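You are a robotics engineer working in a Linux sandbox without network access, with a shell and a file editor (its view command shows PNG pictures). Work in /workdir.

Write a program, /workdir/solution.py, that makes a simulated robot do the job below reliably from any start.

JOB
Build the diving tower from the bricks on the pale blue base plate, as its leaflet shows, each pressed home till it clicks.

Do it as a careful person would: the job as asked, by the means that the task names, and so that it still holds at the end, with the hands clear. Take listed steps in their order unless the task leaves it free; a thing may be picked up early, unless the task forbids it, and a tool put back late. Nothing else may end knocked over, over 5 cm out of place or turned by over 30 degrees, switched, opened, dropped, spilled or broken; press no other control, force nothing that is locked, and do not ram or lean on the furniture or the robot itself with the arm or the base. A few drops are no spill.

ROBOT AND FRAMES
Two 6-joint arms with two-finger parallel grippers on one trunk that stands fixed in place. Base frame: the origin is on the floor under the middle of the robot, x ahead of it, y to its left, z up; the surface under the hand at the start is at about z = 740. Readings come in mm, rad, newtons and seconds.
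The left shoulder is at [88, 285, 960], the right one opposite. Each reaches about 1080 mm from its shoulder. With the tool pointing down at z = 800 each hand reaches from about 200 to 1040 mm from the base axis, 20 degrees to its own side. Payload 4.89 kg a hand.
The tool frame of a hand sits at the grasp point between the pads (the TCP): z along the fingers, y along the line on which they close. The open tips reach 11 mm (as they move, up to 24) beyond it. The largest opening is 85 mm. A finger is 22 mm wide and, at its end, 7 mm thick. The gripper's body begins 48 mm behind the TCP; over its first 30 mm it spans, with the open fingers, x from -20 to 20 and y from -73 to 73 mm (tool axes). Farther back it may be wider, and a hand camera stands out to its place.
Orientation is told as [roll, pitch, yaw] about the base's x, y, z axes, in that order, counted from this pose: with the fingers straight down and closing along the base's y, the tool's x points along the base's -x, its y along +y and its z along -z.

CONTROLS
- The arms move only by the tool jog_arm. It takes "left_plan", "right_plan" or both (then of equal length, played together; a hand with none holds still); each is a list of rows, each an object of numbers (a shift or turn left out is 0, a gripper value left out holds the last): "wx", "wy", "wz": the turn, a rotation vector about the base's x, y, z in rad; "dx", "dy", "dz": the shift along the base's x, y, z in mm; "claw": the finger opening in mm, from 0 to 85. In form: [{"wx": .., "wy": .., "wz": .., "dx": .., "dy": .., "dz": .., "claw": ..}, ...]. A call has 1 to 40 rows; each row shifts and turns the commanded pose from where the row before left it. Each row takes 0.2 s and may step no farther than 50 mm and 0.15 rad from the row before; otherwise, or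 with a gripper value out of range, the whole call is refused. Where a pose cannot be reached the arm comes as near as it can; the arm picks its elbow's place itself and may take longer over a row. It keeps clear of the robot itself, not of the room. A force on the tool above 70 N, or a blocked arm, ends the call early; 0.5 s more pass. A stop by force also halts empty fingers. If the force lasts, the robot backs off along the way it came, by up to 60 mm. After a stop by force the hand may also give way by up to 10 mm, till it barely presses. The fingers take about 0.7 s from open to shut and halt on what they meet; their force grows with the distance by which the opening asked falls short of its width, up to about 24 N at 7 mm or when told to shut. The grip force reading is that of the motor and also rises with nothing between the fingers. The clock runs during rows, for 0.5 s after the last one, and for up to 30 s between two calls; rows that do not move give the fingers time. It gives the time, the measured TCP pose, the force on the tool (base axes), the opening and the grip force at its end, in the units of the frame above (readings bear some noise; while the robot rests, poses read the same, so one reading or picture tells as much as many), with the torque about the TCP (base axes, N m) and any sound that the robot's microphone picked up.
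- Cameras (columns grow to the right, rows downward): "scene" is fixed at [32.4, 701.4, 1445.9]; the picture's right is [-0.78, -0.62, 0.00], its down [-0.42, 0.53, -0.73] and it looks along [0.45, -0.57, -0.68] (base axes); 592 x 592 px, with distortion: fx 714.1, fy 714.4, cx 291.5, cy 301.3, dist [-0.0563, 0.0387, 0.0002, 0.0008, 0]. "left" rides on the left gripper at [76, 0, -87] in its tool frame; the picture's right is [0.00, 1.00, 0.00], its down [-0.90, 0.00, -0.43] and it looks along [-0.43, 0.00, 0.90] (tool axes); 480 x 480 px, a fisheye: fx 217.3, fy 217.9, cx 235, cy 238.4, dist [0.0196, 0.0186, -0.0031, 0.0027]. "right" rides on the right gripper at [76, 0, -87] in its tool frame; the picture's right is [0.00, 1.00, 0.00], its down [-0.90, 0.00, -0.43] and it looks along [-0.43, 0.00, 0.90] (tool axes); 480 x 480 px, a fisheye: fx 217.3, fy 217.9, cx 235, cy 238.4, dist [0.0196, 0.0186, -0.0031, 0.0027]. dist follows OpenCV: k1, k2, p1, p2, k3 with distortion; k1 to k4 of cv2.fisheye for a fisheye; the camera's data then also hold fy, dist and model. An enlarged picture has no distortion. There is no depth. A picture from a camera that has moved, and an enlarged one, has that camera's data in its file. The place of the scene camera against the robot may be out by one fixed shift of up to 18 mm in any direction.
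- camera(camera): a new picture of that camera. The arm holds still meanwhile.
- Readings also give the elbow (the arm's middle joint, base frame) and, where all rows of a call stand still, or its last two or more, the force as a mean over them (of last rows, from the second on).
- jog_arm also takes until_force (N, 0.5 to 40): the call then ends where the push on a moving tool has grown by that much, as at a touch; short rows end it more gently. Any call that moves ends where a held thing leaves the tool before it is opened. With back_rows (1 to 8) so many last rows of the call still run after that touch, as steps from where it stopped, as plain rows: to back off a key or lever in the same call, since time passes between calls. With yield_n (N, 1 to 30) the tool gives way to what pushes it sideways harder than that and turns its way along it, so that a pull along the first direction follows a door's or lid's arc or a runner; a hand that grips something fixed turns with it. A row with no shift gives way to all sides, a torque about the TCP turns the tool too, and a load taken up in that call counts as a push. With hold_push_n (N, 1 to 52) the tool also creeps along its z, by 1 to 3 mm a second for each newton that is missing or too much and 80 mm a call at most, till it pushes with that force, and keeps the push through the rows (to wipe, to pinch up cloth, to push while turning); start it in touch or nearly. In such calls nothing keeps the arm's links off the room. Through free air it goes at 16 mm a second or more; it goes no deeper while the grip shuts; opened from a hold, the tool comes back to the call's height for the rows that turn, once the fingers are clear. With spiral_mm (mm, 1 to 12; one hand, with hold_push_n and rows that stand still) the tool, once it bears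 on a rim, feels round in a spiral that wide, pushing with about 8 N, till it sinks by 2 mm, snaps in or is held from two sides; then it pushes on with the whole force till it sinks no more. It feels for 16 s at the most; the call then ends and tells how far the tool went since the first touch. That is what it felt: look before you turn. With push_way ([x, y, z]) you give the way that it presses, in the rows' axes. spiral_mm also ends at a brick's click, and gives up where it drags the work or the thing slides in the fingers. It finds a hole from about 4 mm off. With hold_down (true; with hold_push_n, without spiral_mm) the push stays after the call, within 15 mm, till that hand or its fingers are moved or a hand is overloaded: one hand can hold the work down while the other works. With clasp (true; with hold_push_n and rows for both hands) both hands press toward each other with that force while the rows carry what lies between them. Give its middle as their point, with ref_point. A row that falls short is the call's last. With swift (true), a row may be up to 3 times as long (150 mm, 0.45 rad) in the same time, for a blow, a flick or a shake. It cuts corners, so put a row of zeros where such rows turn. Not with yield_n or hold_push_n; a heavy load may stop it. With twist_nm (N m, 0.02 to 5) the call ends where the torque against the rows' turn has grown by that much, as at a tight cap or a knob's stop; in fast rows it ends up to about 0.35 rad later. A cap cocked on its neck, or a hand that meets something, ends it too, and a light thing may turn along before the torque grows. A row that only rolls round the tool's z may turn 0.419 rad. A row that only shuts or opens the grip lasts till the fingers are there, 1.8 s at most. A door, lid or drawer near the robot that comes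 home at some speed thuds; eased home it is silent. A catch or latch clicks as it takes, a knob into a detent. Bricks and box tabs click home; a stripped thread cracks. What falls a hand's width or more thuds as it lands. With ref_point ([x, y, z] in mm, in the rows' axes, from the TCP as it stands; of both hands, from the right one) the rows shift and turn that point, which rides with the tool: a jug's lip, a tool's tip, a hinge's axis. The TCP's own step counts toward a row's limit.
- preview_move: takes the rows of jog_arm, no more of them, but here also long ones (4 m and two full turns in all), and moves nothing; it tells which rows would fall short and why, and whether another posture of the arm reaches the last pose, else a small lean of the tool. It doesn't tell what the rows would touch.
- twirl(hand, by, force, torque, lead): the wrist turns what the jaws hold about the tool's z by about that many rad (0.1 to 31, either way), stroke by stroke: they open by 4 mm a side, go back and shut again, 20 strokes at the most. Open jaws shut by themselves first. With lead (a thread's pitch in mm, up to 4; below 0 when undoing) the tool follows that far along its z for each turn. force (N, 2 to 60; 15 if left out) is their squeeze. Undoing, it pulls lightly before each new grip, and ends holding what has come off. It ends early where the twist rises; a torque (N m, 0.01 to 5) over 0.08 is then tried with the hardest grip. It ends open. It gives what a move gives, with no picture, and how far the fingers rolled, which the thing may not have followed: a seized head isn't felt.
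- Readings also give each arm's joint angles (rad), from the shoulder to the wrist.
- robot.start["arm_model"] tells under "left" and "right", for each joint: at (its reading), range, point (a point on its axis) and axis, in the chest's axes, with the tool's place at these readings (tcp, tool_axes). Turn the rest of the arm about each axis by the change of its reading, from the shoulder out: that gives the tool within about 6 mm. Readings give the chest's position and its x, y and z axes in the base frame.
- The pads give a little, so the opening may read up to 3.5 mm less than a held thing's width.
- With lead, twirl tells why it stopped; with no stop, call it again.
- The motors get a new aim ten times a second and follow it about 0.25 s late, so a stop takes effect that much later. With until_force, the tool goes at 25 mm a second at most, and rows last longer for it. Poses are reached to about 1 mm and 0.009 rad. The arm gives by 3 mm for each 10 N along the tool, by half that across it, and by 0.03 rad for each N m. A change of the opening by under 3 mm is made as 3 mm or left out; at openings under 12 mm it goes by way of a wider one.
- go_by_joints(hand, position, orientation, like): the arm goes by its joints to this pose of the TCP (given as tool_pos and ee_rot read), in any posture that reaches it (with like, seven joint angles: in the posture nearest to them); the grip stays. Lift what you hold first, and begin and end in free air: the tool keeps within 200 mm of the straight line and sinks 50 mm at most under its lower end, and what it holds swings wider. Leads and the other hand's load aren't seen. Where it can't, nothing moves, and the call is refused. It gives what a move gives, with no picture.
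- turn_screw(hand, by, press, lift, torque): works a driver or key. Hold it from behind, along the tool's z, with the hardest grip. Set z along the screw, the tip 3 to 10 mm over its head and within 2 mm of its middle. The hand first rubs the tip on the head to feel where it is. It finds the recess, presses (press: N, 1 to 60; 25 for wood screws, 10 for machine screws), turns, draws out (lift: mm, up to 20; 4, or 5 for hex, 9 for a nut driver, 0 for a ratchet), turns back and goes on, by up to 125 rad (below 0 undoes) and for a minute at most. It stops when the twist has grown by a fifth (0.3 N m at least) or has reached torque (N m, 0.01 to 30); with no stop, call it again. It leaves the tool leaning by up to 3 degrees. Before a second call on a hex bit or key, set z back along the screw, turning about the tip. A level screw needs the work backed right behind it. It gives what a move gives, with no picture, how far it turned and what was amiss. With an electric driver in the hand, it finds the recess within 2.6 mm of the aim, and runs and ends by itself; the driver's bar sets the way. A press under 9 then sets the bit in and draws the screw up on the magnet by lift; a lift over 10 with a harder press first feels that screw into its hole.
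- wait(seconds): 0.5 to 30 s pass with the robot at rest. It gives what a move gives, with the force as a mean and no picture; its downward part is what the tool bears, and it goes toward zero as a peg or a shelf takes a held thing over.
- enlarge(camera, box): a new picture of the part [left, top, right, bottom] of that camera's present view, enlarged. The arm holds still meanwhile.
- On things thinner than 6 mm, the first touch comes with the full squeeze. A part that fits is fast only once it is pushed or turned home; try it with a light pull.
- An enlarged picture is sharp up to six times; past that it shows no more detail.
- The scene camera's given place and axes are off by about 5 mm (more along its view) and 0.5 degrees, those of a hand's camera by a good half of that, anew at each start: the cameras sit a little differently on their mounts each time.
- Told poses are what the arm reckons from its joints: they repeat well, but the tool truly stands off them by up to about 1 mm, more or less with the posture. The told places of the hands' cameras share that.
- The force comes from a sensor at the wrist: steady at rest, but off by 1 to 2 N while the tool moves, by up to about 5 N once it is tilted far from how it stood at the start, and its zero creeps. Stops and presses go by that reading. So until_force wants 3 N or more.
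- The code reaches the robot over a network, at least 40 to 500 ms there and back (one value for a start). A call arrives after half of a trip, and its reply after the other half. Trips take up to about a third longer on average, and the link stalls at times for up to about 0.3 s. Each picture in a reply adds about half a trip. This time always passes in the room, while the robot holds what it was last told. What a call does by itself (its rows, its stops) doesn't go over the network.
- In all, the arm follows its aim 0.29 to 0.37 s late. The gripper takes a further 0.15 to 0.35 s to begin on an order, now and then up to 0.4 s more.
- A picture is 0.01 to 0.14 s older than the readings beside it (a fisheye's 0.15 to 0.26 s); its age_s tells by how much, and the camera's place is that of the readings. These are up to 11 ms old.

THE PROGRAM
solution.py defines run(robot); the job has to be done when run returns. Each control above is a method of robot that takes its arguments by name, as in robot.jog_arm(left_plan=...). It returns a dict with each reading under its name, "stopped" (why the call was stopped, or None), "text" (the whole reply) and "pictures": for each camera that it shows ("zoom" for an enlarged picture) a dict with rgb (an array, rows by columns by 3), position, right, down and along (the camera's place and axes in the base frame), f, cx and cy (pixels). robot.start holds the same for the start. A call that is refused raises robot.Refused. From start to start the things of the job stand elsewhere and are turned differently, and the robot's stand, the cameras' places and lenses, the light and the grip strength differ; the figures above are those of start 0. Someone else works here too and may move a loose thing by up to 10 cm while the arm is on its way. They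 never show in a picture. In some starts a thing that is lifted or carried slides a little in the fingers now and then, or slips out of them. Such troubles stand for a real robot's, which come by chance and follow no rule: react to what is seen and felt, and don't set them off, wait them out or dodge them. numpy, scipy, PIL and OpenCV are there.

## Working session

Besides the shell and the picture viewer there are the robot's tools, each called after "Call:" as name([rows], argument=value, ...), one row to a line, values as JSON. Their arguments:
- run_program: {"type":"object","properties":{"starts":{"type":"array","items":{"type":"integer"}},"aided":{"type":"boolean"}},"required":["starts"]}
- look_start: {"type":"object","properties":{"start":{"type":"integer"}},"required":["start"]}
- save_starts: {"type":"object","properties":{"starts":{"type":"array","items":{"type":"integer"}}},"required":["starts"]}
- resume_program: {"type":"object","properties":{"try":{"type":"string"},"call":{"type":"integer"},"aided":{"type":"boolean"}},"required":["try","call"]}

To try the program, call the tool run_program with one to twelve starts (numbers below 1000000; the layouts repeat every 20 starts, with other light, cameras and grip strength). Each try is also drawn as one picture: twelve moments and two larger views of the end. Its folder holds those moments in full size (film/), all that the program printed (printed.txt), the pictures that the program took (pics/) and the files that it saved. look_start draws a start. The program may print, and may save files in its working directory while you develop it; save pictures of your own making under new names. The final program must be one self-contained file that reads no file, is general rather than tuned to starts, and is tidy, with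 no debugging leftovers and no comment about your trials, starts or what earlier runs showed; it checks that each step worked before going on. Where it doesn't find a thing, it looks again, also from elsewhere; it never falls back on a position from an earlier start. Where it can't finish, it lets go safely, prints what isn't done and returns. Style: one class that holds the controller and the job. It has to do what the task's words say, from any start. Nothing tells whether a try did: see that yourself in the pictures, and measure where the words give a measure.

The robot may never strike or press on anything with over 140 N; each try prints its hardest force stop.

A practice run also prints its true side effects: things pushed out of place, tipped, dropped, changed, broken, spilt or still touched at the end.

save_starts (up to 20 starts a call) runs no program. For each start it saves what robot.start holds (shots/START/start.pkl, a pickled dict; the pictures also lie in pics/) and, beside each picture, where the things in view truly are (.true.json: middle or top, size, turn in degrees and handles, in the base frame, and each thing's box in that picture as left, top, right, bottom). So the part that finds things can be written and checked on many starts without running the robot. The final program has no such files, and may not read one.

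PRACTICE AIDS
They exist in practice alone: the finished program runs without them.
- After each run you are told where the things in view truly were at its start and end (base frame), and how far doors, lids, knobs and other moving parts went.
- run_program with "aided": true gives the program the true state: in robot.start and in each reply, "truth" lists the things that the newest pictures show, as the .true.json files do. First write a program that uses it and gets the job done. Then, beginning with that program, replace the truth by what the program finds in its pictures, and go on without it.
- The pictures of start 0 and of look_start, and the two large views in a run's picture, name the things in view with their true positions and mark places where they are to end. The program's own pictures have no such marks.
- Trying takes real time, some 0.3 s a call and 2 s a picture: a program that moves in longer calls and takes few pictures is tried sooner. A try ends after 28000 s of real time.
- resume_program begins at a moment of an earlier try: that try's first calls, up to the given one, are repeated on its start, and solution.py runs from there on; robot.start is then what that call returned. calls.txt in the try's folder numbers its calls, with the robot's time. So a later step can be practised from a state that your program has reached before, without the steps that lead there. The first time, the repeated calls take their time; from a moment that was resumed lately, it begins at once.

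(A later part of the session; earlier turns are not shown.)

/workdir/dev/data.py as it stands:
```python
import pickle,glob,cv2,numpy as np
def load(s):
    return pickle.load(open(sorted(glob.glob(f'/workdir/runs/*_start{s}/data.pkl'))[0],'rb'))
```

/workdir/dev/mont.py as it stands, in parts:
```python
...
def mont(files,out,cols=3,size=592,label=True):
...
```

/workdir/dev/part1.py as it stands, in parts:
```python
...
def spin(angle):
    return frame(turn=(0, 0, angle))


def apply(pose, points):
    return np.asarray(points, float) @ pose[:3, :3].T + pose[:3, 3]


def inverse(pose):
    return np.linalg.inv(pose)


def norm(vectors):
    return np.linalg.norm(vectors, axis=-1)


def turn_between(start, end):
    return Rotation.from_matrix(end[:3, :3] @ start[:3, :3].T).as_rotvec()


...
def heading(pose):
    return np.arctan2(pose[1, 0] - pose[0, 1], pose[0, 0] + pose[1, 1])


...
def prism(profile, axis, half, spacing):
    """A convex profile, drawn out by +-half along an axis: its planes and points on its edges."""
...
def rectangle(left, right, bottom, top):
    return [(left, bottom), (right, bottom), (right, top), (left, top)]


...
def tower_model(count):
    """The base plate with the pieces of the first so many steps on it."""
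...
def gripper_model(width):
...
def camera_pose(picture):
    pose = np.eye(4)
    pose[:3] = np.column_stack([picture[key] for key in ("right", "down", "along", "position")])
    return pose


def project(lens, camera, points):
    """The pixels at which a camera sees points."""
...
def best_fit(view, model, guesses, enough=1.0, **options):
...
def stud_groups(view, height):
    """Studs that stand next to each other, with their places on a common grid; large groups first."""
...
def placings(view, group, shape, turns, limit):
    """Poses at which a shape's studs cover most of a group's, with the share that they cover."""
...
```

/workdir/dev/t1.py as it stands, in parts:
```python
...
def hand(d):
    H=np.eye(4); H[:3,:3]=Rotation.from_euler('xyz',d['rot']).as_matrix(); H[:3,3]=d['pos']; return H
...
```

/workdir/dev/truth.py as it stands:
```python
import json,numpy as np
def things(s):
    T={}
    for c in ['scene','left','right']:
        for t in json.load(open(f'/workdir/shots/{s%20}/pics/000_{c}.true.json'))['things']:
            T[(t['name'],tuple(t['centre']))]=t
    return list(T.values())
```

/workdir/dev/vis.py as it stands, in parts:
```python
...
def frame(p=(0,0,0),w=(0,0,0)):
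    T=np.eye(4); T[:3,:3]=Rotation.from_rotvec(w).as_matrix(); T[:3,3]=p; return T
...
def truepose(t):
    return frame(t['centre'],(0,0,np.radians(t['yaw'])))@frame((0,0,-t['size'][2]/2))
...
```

View /workdir/dev/scenes0.png

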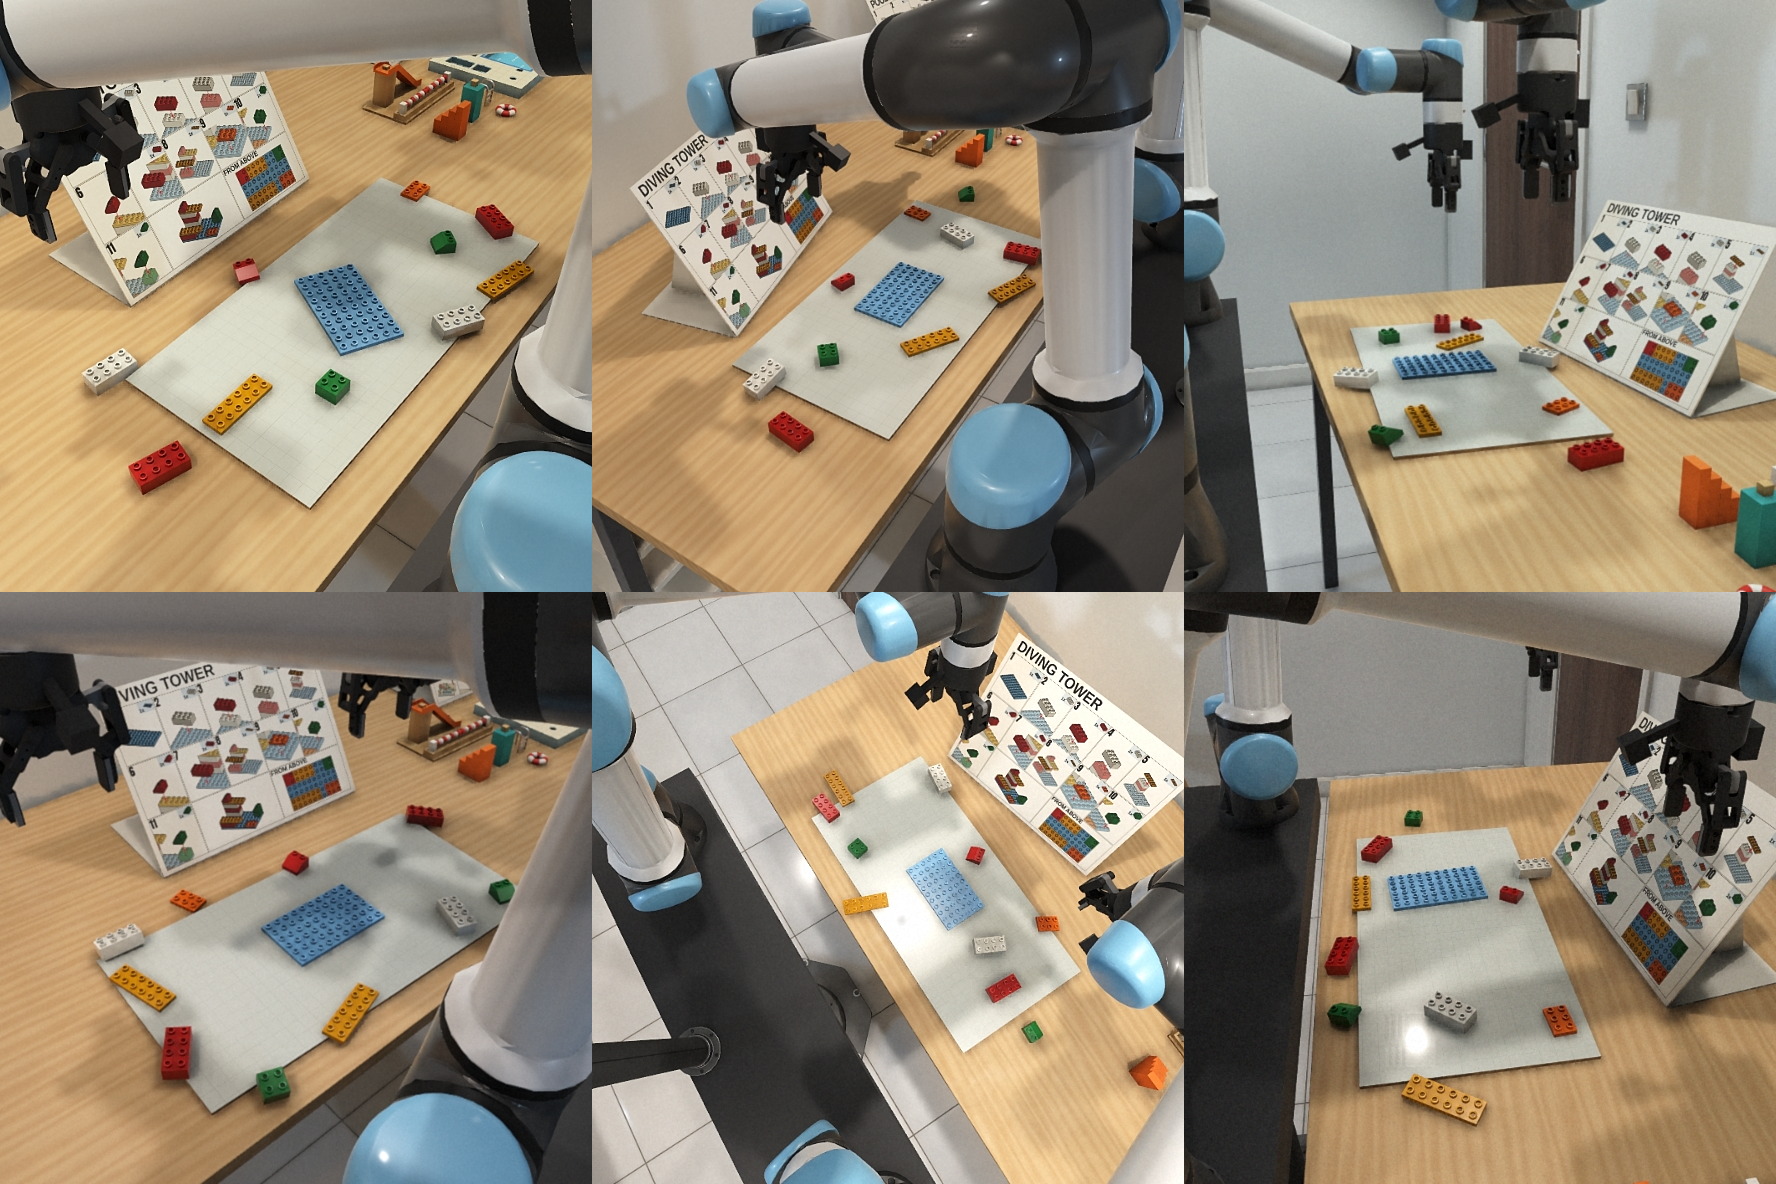

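View /workdir/dev/leaf.png

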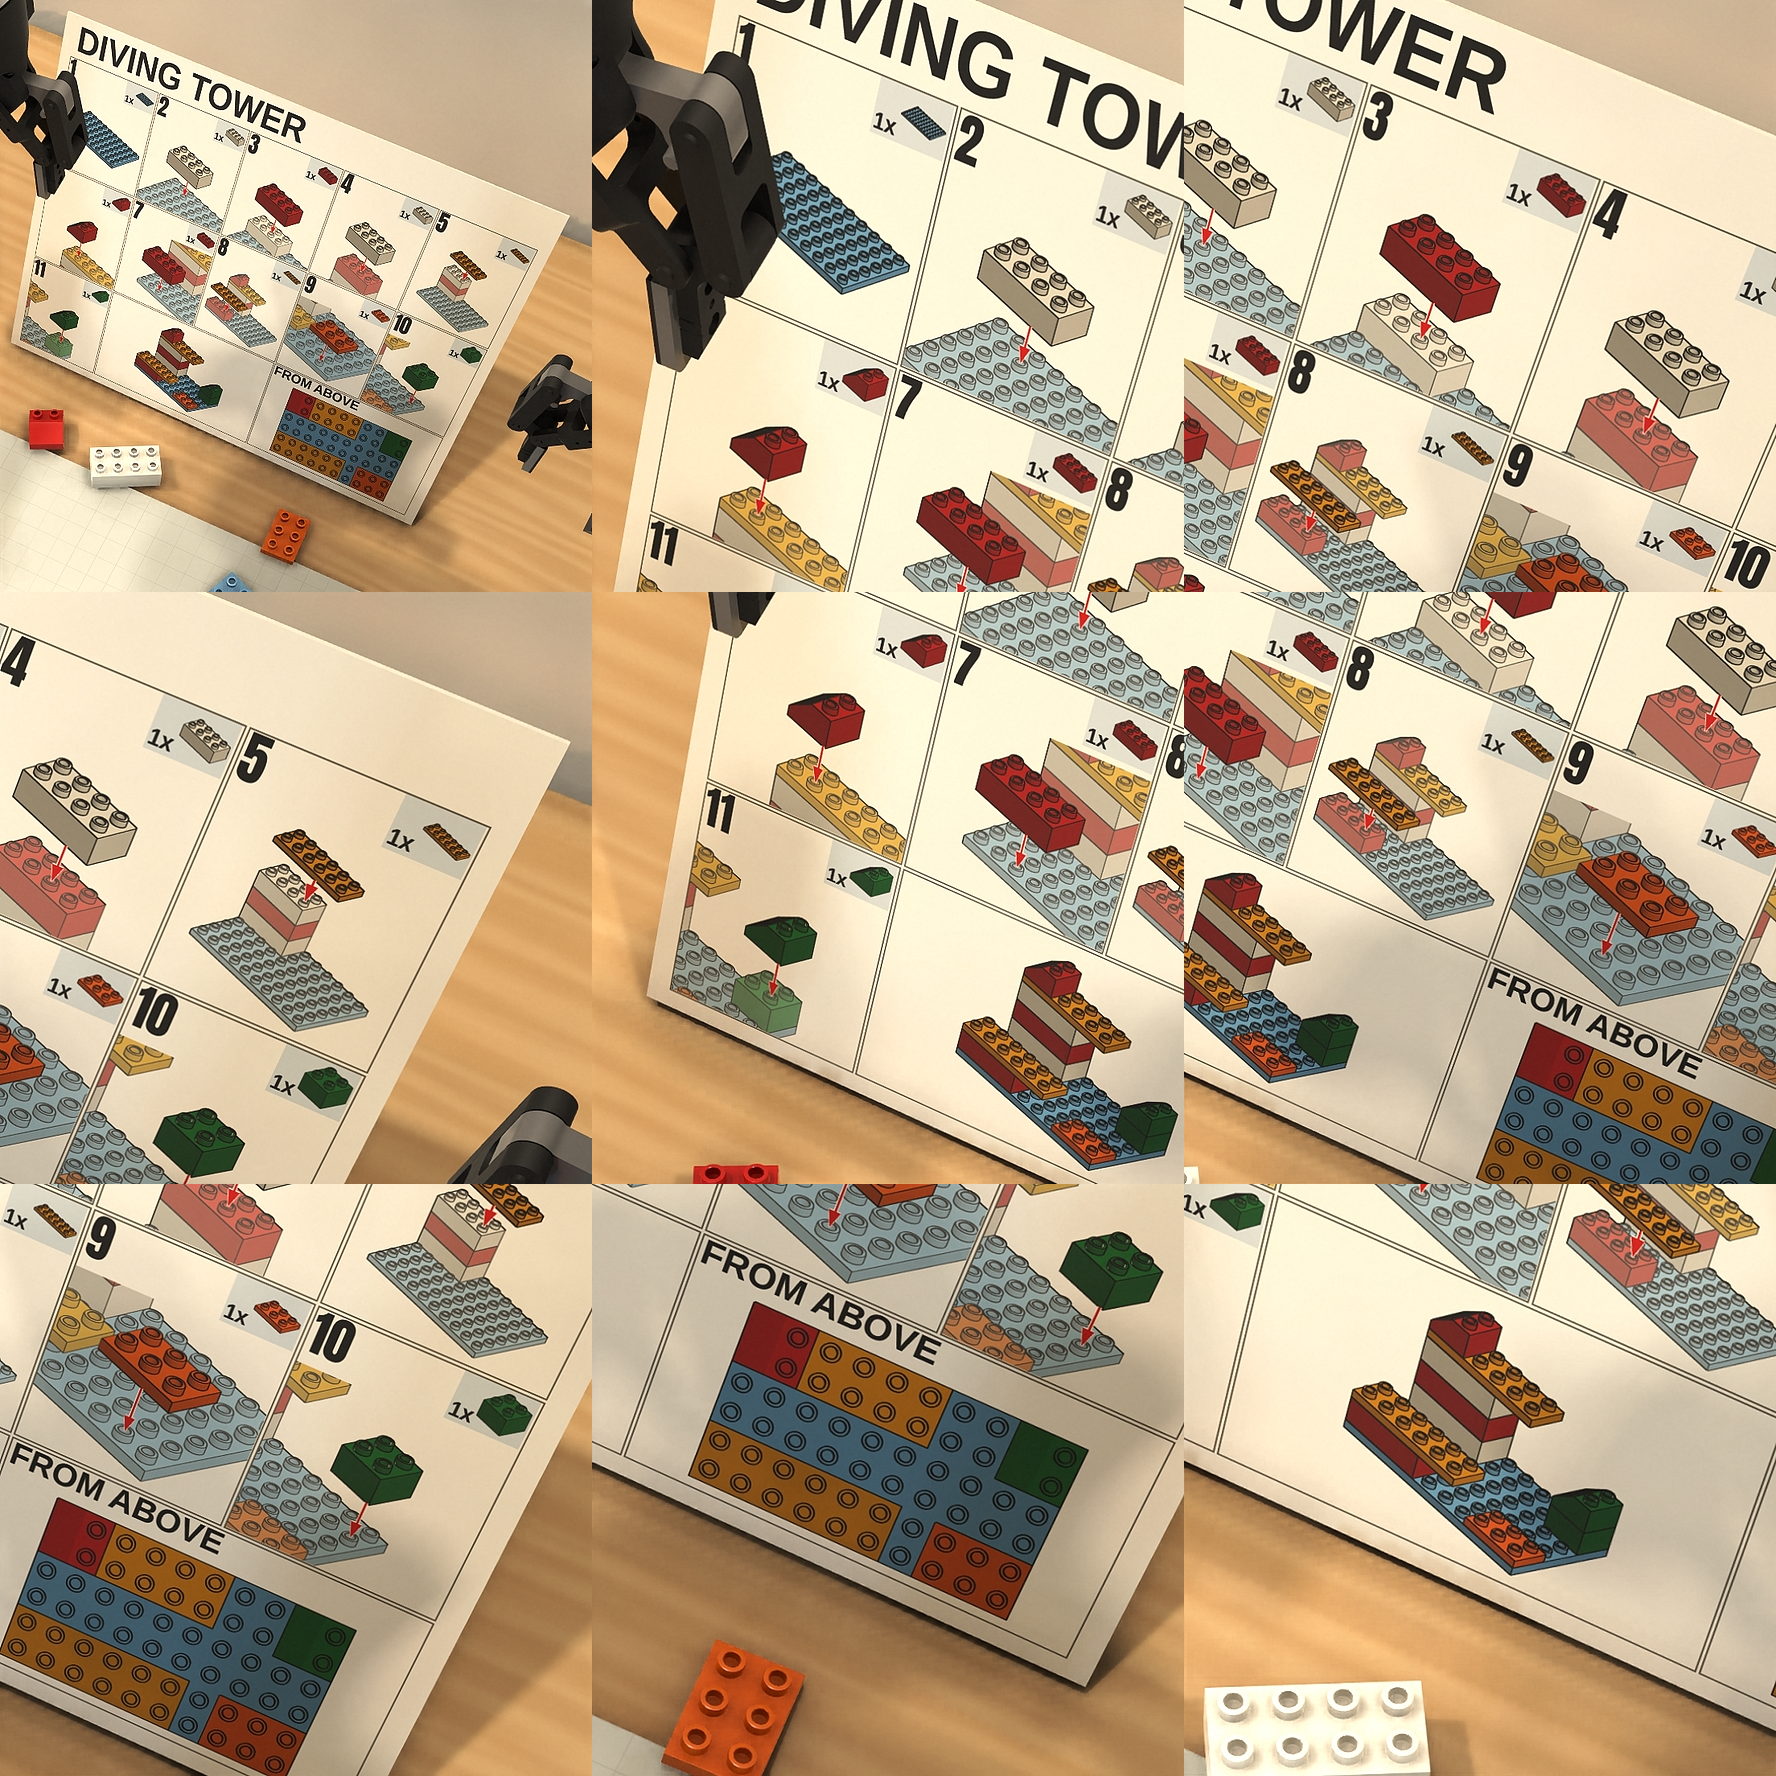

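```bash
cd /workdir; cat solution.py; cat dev/vis.py | head -60; cat dev/lib0.py; ls runs/008_start2 runs/008_start2/pics; python3 -c "
import sys; sys.path.insert(0,'dev')
from truth import things
for t in things(0): print(t)
"
```

```text
import numpy as np, cv2, pickle, time
from scipy.spatial.transform import Rotation as Rot
BASE={'left':np.array([60.,420]),'right':np.array([60.,-420])}
def proj(p,X):
    R=np.array([p['right'],p['down'],p['along']]); c=(X-p['position'])@R.T
    r=np.hypot(c[...,0],c[...,1]); t=np.arctan2(r,c[...,2]); k=p['dist']
    s=t*(1+k[0]*t**2+k[1]*t**4+k[2]*t**6+k[3]*t**8)/np.maximum(r,1e-9)
    return np.stack([p['f']*s*c[...,0]+p['cx'],p['fy']*s*c[...,1]+p['cy']],-1)
class C:
    def __init__(s,robot):
        s.r=robot; s.last=dict(robot.start); s.data=[]
        s.cmd={h:[np.array(robot.start[h+'_tool_pos'],float),0.] for h in BASE}
    def go(s,claw=None,**T):
        n=1
        for h,(p,y) in T.items():
            n=max(n,int(np.ceil(np.linalg.norm(p-s.cmd[h][0])/48)),int(np.ceil(abs(y-s.cmd[h][1])/0.145)))
        k={}
        for h,(p,y) in T.items():
            d=(p-s.cmd[h][0])/n
            k[h+'_plan']=[dict(dx=d[0],dy=d[1],dz=d[2],wz=(y-s.cmd[h][1])/n) for i in range(n)]
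            if claw is not None: k[h+'_plan'][0]['claw']=claw
            s.cmd[h]=[np.array(p,float),y]
        r=s.r.jog_arm(**k); s.last.update(r)
        for h,(p,y) in T.items():
            if np.linalg.norm(np.array(r[h+'_tool_pos'])-p)>3 or r['stopped']:
                print('short',h,p,r[h+'_tool_pos'],r['stopped'],r['text'][-300:]); s.cmd[h]=[np.array(r[h+'_tool_pos'],float),r[h+'_ee_rot'][2]]
    def rec(s,tag,h,r,**k):
        p=list(r['pictures'].values())[0]
        s.data.append(dict(tag=tag,hand=h,pic=p,truth=r['truth'],pos=s.last[h+'_tool_pos'],rot=s.last[h+'_ee_rot'],width=s.last[h+'_width'],**k)); return p
    def cam(s,tag,h,**k): return s.rec(tag,h,s.r.camera(camera=h),**k)
    def zoom(s,tag,h,full,c,half,**k):
        X=np.array([[c[0]+a*half[0],c[1]+b*half[1],c[2]] for a in(-1,0,1) for b in(-1,0,1)])
        u=proj(full,X); lo=np.clip(u.min(0),0,479); hi=np.clip(u.max(0),0,479)
        box=[int(lo[0]),int(lo[1]),int(hi[0])+1,int(hi[1])+1]
        try: return s.rec(tag,h,s.r.enlarge(camera=h,box=box),box=box,**k)
        except s.r.Refused as e: print('refused',box,e)

def run(robot):
    s=C(robot); A=np.array; sc=robot.start['pictures']['scene']
    p=A([520.,-330,1000]); v=p-sc['position']; y0=np.arctan2(v[1],v[0]); out=[]
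    for w,y in((0,y0),(32,y0),(42,y0),(76,y0),(32,y0-np.pi/2)):
        s.go(claw=w,right=(p,y)); r=robot.jog_arm(right_plan=[dict(claw=w)]); 
        R=A([sc['right'],sc['down'],sc['along']]); c=R@(p+[0,0,60]-sc['position']); u=sc['f']*c[:2]/c[2]+[sc['cx'],sc['cy']]; e=sc['f']/c[2]*115
        z=robot.enlarge(camera='scene',box=[int(u[0]-e),int(u[1]-e),int(u[0]+e),int(u[1]+e)])['pictures']['zoom']
        out.append((w,r['right_tool_pos'],r['right_ee_rot'],z))
    pickle.dump(out,open('grip.pkl','wb'))
import numpy as np, cv2
from scipy.spatial.transform import Rotation
PITCH=16.0
G=dict(gap=0.25,stud=4.2,rin=2.9,rout=4.63,lip=7.0,ridge=0.1)
KINDS={'base':(10,6,6.4,False),'2x4':(4,2,19.2,False),'2x6':(6,2,6.4,False),'2x3':(3,2,6.4,False),'2x2':(2,2,19.2,False),'slope':(2,2,19.2,True)}
def kind(name):
    for k,v in (('base','base'),('slope','slope'),('four','2x4'),('six','2x6'),('three','2x3'),('two-by-two','2x2')):
        if k in name: return v
def frame(p=(0,0,0),w=(0,0,0)):
    T=np.eye(4); T[:3,:3]=Rotation.from_rotvec(w).as_matrix(); T[:3,3]=p; return T
def apply(T,X): return np.asarray(X,float)@T[:3,:3].T+T[:3,3]
def shape(k,G=G):
    nx,ny,h,slope=KINDS[k]
    a,b=nx*8-G['gap'],ny*8-G['gap']
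    prof=[(-a,0),(a,0),(a,G['lip']),(G['ridge'],h),(-a,h)] if slope else [(-a,0),(a,0),(a,h),(-a,h)]
    prof=np.array(prof,float); d=np.roll(prof,-1,0)-prof
    nrm=np.c_[d[:,1],np.zeros(len(d)),-d[:,0]]; nrm/=np.linalg.norm(nrm,axis=1)[:,None]
    P,T,N1,N2,C=[],[],[],[],[]
    def seg(p,q,n1,n2,c):
        p,q=np.array(p,float),np.array(q,float); L=np.linalg.norm(q-p); n=max(1,int(L/1.5))
        for t in (np.arange(n)+.5)/n: P.append(p+t*(q-p));T.append((q-p)/L);N1.append(n1);N2.append(n2);C.append(c)
    for i,(x,z) in enumerate(prof):
        seg((x,-b,z),(x,b,z),nrm[i],nrm[i-1],10+i)
        x2,z2=prof[(i+1)%len(prof)]
        for s in(-1,1): seg((x,s*b,z),(x2,s*b,z2),nrm[i],(0,s,0),20+i)
    S=np.array([((i-(nx-1)/2)*16,(j-(ny-1)/2)*16,h+G['stud']) for i in range(1 if slope else nx) for j in range(ny)])
    for s in S:
        for c,r,n in((0,G['rin'],14),(1,G['rout'],18)):
            for t in np.arange(n)*2*np.pi/n:
                P.append(s+[r*np.cos(t),r*np.sin(t),0]);T.append((-np.sin(t),np.cos(t),0));N1.append((0,0,1));N2.append((0,0,1));C.append(c)
    return dict(P=np.array(P),T=np.array(T),N1=np.array(N1,float),N2=np.array(N2,float),C=np.array(C),S=S,h=h)
def project(pic,X):
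    R=np.array([pic['right'],pic['down'],pic['along']]); c=(X-pic['position'])@R.T
    if pic.get('model')=='fisheye':
        r=np.hypot(c[...,0],c[...,1]); t=np.arctan2(r,c[...,2]); k=pic['dist']
        s=t*(1+k[0]*t**2+k[1]*t**4+k[2]*t**6+k[3]*t**8)/np.maximum(r,1e-9)
    else: s=1/np.maximum(c[...,2],1e-6)
    return np.stack([pic['f']*s*c[...,0]+pic['cx'],pic.get('fy',pic['f'])*s*c[...,1]+pic['cy']],-1)
def prep(pic):
    if 'gx' not in pic:
        im=np.log(cv2.GaussianBlur(pic['rgb'].astype(np.float32),(0,0),1.0)+25)
        pic['gx']=cv2.Sobel(im,-1,1,0,scale=1/8); pic['gy']=cv2.Sobel(im,-1,0,1,scale=1/8)
        pic['noise']=float(np.median(np.sqrt((pic['gx']**2).sum(-1))))
def visible(pic,m,T):
    eye=apply(np.linalg.inv(T),pic['position']); V=eye-m['P']; V/=np.linalg.norm(V,axis=1)[:,None]
    ok=np.maximum((V*m['N1']).sum(1),(V*m['N2']).sum(1))>0.05
    body=np.where(m['C']>1)[0]
    for dz in(0,1.5,3):
        t=(m['S'][0,2]-dz-m['P'][body,2])/V[body,2]
        Q=m['P'][body,:2]+t[:,None]*V[body,:2]
        ok[body[(np.linalg.norm(Q[:,None]-m['S'][None,:,:2],axis=2).min(1)<5.2)&(t>0)]]=False
    return ok
def measure(pic,m,T,sig,ok):
    X=apply(T,m['P'][ok]); u=project(pic,X); t=project(pic,X+m['T'][ok]@T[:3,:3].T*0.1)-u
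    t/=np.linalg.norm(t,axis=1)[:,None]; n=np.c_[-t[:,1],t[:,0]]
    k=int(np.ceil(2.5*sig))+2; o=np.arange(-k,k+1.)
    q=(u[:,None]+o[None,:,None]*n[:,None]).astype(np.float32)
    gx=cv2.remap(pic['gx'],q,None,cv2.INTER_LINEAR); gy=cv2.remap(pic['gy'],q,None,cv2.INTER_LINEAR)
    gn=((gx*n[:,None,:1]+gy*n[:,None,1:])**2).sum(-1); gt=((gx*t[:,None,:1]+gy*t[:,None,1:])**2).sum(-1)
    g=np.sqrt(gn); q2=np.clip(gn-2*gt,0,None)/(gn+(2.5*pic['noise'])**2)
import numpy as np, cv2, pickle, time
from scipy.spatial.transform import Rotation as Rot
R0=np.diag([-1.,1.,-1.])
class H:
    def __init__(s,robot):
        s.r=robot; s.last=dict(robot.start); s.truth=robot.start.get('truth'); s.n=0
    def upd(s,r):
        for k,v in r.items():
            s.last[k]=v
        return r
    def pose(s,h):
        return np.array(s.last[h+'_tool_pos'],float), Rot.from_euler('xyz',s.last[h+'_ee_rot']).as_matrix()
    def rows(s,h,p,R,step=45,ang=0.13,claw=None):
        p0,Q=s.pose(h)
        d=np.array(p,float)-p0; w=Rot.from_matrix(R@Q.T).as_rotvec()
        n=int(max(1,np.ceil(np.linalg.norm(d)/step),np.ceil(np.linalg.norm(w)/ang)))
        rows=[dict(dx=d[0]/n,dy=d[1]/n,dz=d[2]/n,wx=w[0]/n,wy=w[1]/n,wz=w[2]/n) for i in range(n)]
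        if claw is not None: rows[0]['claw']=claw
        return rows
    def jog(s,h,rows,show=True,**k):
        t=time.time()
        r=s.upd(s.r.jog_arm(**{h+'_plan':rows},**k))
        if show:
            print('jog',h,k,'t',r['time'],'pos',r[h+'_tool_pos'],'rot',r[h+'_ee_rot'],'F',r[h+'_wrist_force'],'T',r[h+'_torque'],'w',r[h+'_width'],r[h+'_finger_force'],'stop',r['stopped'],[k for k in r if not k.startswith(('left_','right_','chest')) and k not in('time','stopped','text','truth','pictures')],r.get('sound'),list(r.get('pictures',{})),'%.1fs'%(time.time()-t))
        return r
    def go(s,h,p,yaw=0,R=None,claw=None,step=45,**k):
        if R is None: R=Rot.from_euler('z',yaw).as_matrix()
        return s.jog(h,s.rows(h,p,R,step=step,claw=claw),**k)
    def thing(s,name,i=0):
        return [t for t in s.truth if t['name']==name][i]
runs/008_start2:
calls.txt
film
film.png
grip.pkl
pics
printed.txt
solution.py

runs/008_start2/pics:
000_left.json
000_left.png
000_right.json
000_right.png
000_scene.json
000_scene.png
003_zoom.json
003_zoom.png
007_zoom.json
007_zoom.png
010_zoom.json
010_zoom.png
014_zoom.json
014_zoom.png
018_zoom.json
018_zoom.png
{'name': 'light blue base plate', 'centre': [442.0, 85.0, 751.0], 'size': [160.0, 96.0, 11.0], 'yaw': 151.0, 'tilt': 0, 'foot_top_z': [746.0, 757.0], 'box': [322, 67, 417, 176]}
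{'name': 'white two-by-four brick', 'centre': [301.0, 21.0, 758.0], 'size': [64.0, 32.0, 23.0], 'yaw': -121.0, 'tilt': 0, 'foot_top_z': [746.0, 769.0], 'box': [322, 26, 372, 70]}
{'name': 'red two-by-four brick', 'centre': [455.0, 437.0, 752.0], 'size': [64.0, 32.0, 23.0], 'yaw': 73.0, 'tilt': 0, 'foot_top_z': [740.0, 763.0], 'box': [457, 142, 481, 170]}
{'name': 'white two-by-four brick', 'centre': [611.0, 375.0, 752.0], 'size': [64.0, 32.0, 23.0], 'yaw': 82.0, 'tilt': 0, 'foot_top_z': [740.0, 763.0], 'box': [432, 201, 455, 220]}
{'name': 'yellow two-by-six building plate', 'centre': [447.0, 311.0, 751.0], 'size': [96.0, 32.0, 11.0], 'yaw': -90.0, 'tilt': 0, 'foot_top_z': [746.0, 757.0], 'box': [426, 132, 458, 157]}
{'name': 'red two-by-two sloped brick', 'centre': [602.0, 119.0, 756.0], 'size': [32.0, 32.0, 23.0], 'yaw': 145.0, 'tilt': 11, 'foot_top_z': [740.0, 771.0], 'box': [365, 189, 384, 212]}
{'name': 'red two-by-four brick', 'centre': [367.0, -221.0, 758.0], 'size': [64.0, 32.0, 23.0], 'yaw': 147.0, 'tilt': 0, 'foot_top_z': [746.0, 769.0], 'box': [195, 48, 232, 89]}
{'name': 'yellow two-by-six building plate', 'centre': [291.0, -110.0, 751.0], 'size': [96.0, 32.0, 11.0], 'yaw': -102.0, 'tilt': 0, 'foot_top_z': [746.0, 757.0], 'box': [249, 19, 308, 50]}
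{'name': 'orange two-by-three building plate', 'centre': [517.0, -226.0, 751.0], 'size': [48.0, 32.0, 11.0], 'yaw': 92.0, 'tilt': 0, 'foot_top_z': [746.0, 757.0], 'box': [198, 142, 227, 160]}
{'name': 'green two-by-two brick', 'centre': [368.0, 221.0, 758.0], 'size': [32.0, 32.0, 23.0], 'yaw': -180.0, 'tilt': 0, 'foot_top_z': [746.0, 769.0], 'box': [410, 89, 437, 116]}
{'name': 'green two-by-two sloped brick', 'centre': [405.0, -122.0, 758.0], 'size': [32.0, 32.0, 23.0], 'yaw': 46.0, 'tilt': 0, 'foot_top_z': [746.0, 769.0], 'box': [258, 76, 285, 103]}
{'name': 'tower staircase', 'centre': [575.0, -450.0, 775.0], 'size': [32.0, 56.0, 70.0], 'yaw': -90.0, 'tilt': 0, 'foot_top_z': [740.0, 810.0], 'box': [81, 172, 121, 205]}
{'name': 'diving tower leaflet', 'centre': [783.0, 61.0, 873.0], 'size': [420.0, 193.0, 265.0], 'yaw': -90.0, 'tilt': 0, 'foot_top_z': [740.0, 1005.0], 'box': [247, 235, 466, 395]}
{'name': 'brick work board', 'centre': [440.0, 70.0, 743.0], 'size': [600.0, 300.0, 6.0], 'yaw': -90.0, 'tilt': 0, 'foot_top_z': [740.0, 746.0], 'box': [201, 33, 487, 209]}
{'name': 'slide tower', 'centre': [575.0, -530.0, 781.0], 'size': [32.0, 32.0, 82.0], 'yaw': -90.0, 'tilt': 0, 'foot_top_z': [740.0, 822.0], 'box': [54, 181, 90, 207]}
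```

```bash
cd /workdir/dev; cat > t2.py <<'E'
from data import *; from part1 import *; from t1 import hand; from mont import mont
ims=[]
for s in (20,23,26,28):
    D=[d for d in load(s) if d['tag']=='survey'][:2]
    for d in D:
        p=d['pic']; im=p['rgb'][...,::-1].copy(); H=hand(d)
        k=3; im=cv2.resize(im,None,fx=k,fy=k,interpolation=cv2.INTER_CUBIC)
        u=project(p,camera_pose(p),apply(H,gripper_model(85).tips))
        for q in u: cv2.circle(im,tuple(((q+.5)*k-.5).round().astype(int)),2,(0,0,255),-1)
        ims.append(im[150*k:400*k,110*k:360*k])
mont(ims,'m.png',4,480)
E
python3 t2.py
```

```text
(no output)
```

View /workdir/dev/m.png

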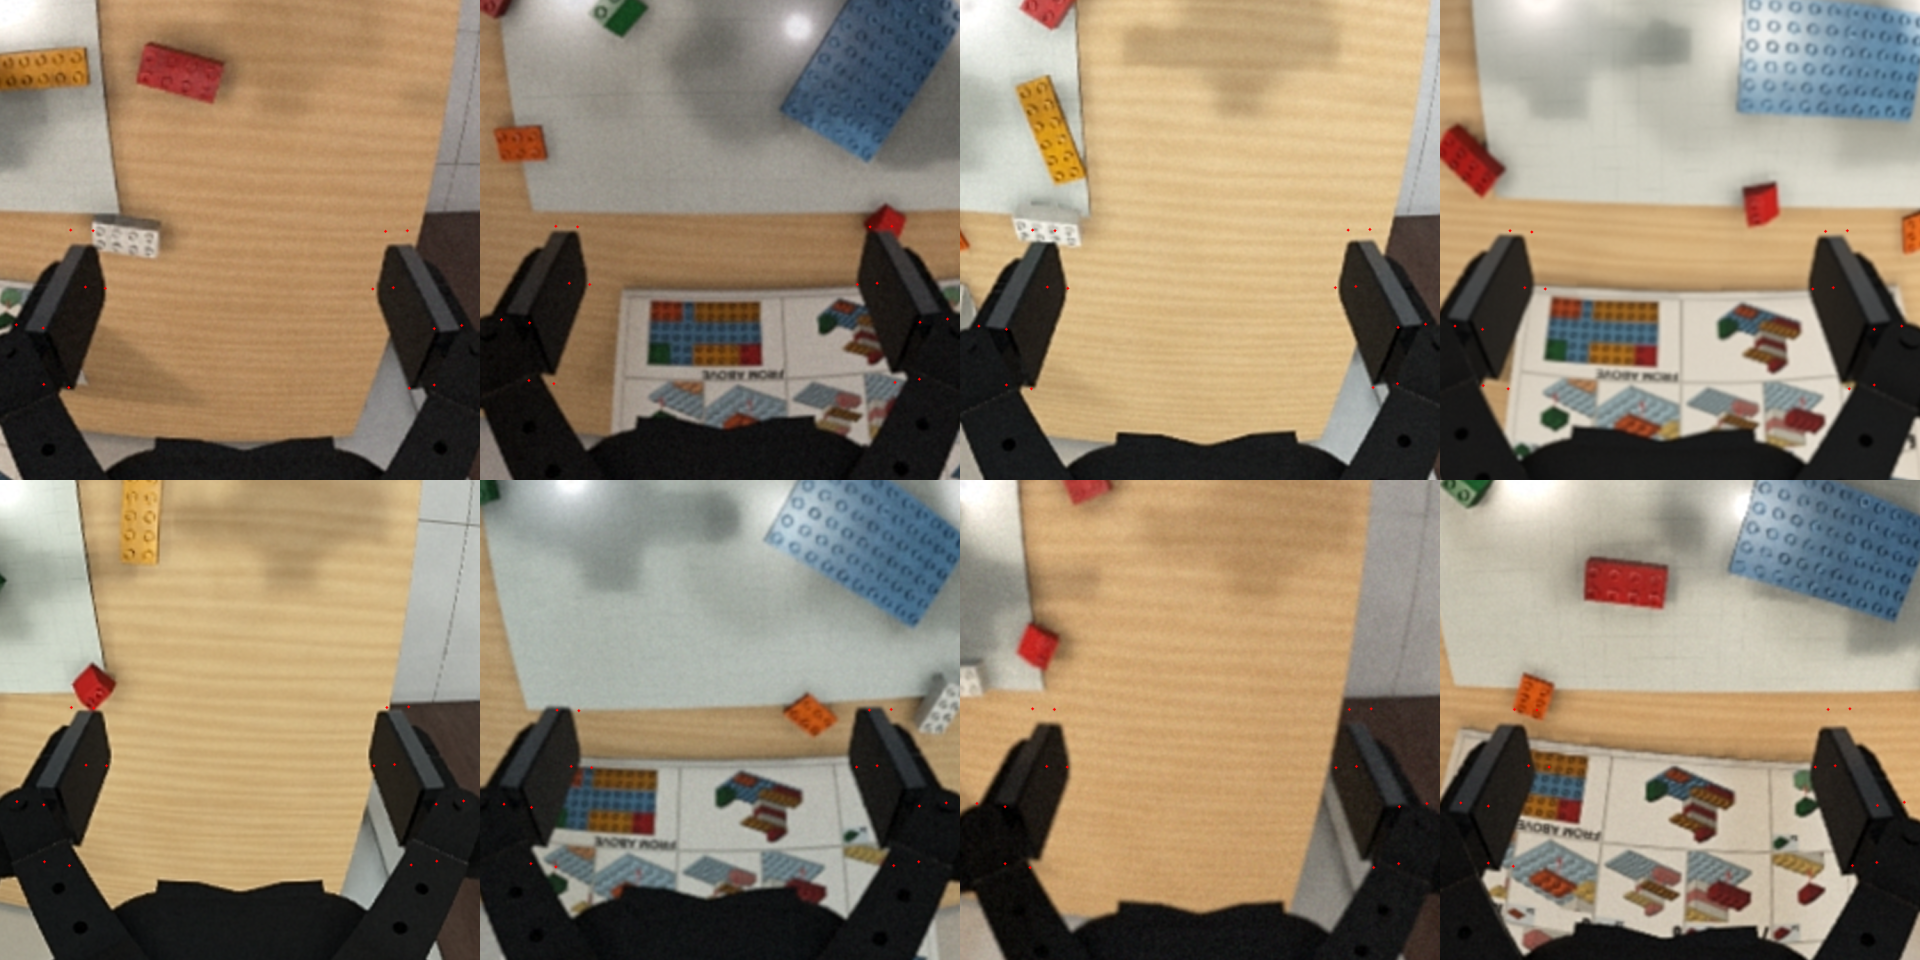

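```bash
cd /workdir/dev; cat > t3.py <<'E'
from data import *; from part1 import *; from t1 import hand, mk; from mont import mont
from vis import truepose
import pickle
np.set_printoptions(precision=2,suppress=True,linewidth=150)
out={}
for s in range(20,30):
    D=load(s)
    for h in('left','right'):
        P=[d for d in D if d['tag']=='plate' and d['hand']==h]
        if not P: continue
        obs=[]
        for d in P:
            v=mk(d); T=truepose(d['thing']); m=tower_model(0); gs=stud_groups(v,756.6)
            gl=[p for p,_ in placings(v,gs[0],'base plate',2,30)]
            gl.sort(key=lambda p:norm(p[:3,3]-T[:3,3])+100*abs(np.sin(heading(p)-heading(T))))
            f=best_fit(v,m,gl[:1]); p=f.pose
            if np.cos(heading(p)-heading(T))<0: p=p@spin(np.pi)
            obs.append((hand(d),inverse(hand(d))@p,f.score))
        # correction C in hand frame: H C X = plate
        def res(x):
            C=frame(x[:3],x[3:6]); W=frame((x[6],x[7],746),(0,0,x[8])); r=[]
            for H,X,_ in obs:
                Q=H@C@X; r+=list((Q[:3,3]-W[:3,3])/.3)+list(turn_between(W,Q)/.002)
            return np.r_[r,x[5]/.005,(x[8]-heading(T))/.006,(x[6:8]-T[:2,3])/.6]
        r=least_squares(res,np.r_[np.zeros(6),T[:2,3],heading(T)])
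        print(s,h,r.x[:3],np.degrees(r.x[3:6]),round(r.cost,1),[round(o[2],2) for o in obs]); out[s,h]=frame(r.x[:3],r.x[3:6])
pickle.dump(out,open('calib.pkl','wb'))
E
python3 t3.py
```

```text
20 left [-2.47 -0.76 -0.82] [ 0.17 -0.09  0.03] 0.7 [0.79, 0.86]
20 right [ 0.36 -1.04  1.22] [ 0.24 -0.17  0.02] 1.4 [0.84, 0.8]
21 left [ 0.65  1.99 -1.25] [ 0.08 -0.34  0.07] 0.9 [0.8, 0.78]
21 right [ 0.25  1.02 -1.1 ] [ 0.18  0.34 -0.02] 1.1 [0.84, 0.82]
22 left [2.28 0.42 1.86] [ 0.49 -0.06 -0.05] 1.6 [0.82, 0.89]
22 right [ 1.01 -2.56 -3.04] [-0.3   0.04 -0.22] 2.4 [0.85, 0.82]
23 left [-1.57 -0.89 -0.99] [ 0.33  0.12 -0.06] 1.8 [0.75, 0.81]
23 right [ 0.48  2.76 -1.77] [0.13 0.04 0.03] 2.3 [0.79, 0.73]
24 left [-1.23  0.57 -1.01] [ 0.13 -0.24  0.13] 3.4 [0.8, 0.83]
24 right [-0.42 -0.43  2.47] [ 0.18 -0.55  0.05] 4.3 [0.72, 0.67]
25 left [ 0.88 -1.06 -1.18] [ 0.12 -0.14 -0.23] 3.3 [0.81, 0.84]
25 right [-0.52 -3.26  1.29] [-0.02  0.1  -0.14] 0.7 [0.86, 0.82]
26 left [-3.19 -0.07  7.07] [0.11 0.09 0.23] 2.8 [0.77, 0.83]
26 right [0.38 2.04 2.91] [ 0.15 -0.03  0.2 ] 3.1 [0.79, 0.72]
27 left [0.13 3.92 3.71] [ 0.22 -0.22  0.16] 2.0 [0.68, 0.81]
27 right [ 4.76  1.64 -1.35] [ 0.39 -0.34  0.25] 4.4 [0.74, 0.73]
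28 left [-5.86 -0.1   4.04] [0.08 0.   0.14] 9.5 [0.74, 0.62]
28 right [-1.67  2.42 -3.65] [ 0.03 -0.18  0.21] 4.8 [0.8, 0.77]
29 left [-0.91  0.57  6.31] [ 0.15 -0.52 -0.04] 5.8 [0.71, 0.76]
```

```bash
cd /workdir/dev; cat > t4.py <<'E'
from data import *; from part1 import *; from t1 import hand; from mont import mont
import pickle
cal=pickle.load(open('calib.pkl','rb'))
y,z=42.5,-10.7
pads=[prism(rectangle(s*y,s*(y+7),z,z+37.5),0,11,1) for s in(-1,1)]
ims=[]
for s,h in ((20,'left'),(23,'right'),(26,'left')):
    d=[d for d in load(s) if d['tag']=='platefull' and d['hand']==h][0]
    p=d['pic']; im=p['rgb'][...,::-1].copy(); H=hand(d); im=(255*(im/255)**.55).astype(np.uint8)
    k=7; im=cv2.resize(im,None,fx=k,fy=k,interpolation=cv2.INTER_CUBIC)
    cam=H@cal[s,h]@inverse(H)@camera_pose(p)
    for pad in pads:
        u=project(p,cam,apply(H,pad.edges[:,:3])); im2=im.copy()
        for q in u: cv2.circle(im2,tuple(((q+.5)*k-.5).round().astype(int)),1,(0,0,255),-1)
        c=(u.mean(0)*k).astype(int); ims.append(im2[c[1]-350:c[1]+350,c[0]-350:c[0]+350])
mont(ims[::2]+ims[1::2],'m.png',3,640)
E
python3 t4.py
```

```text
(no output)
```

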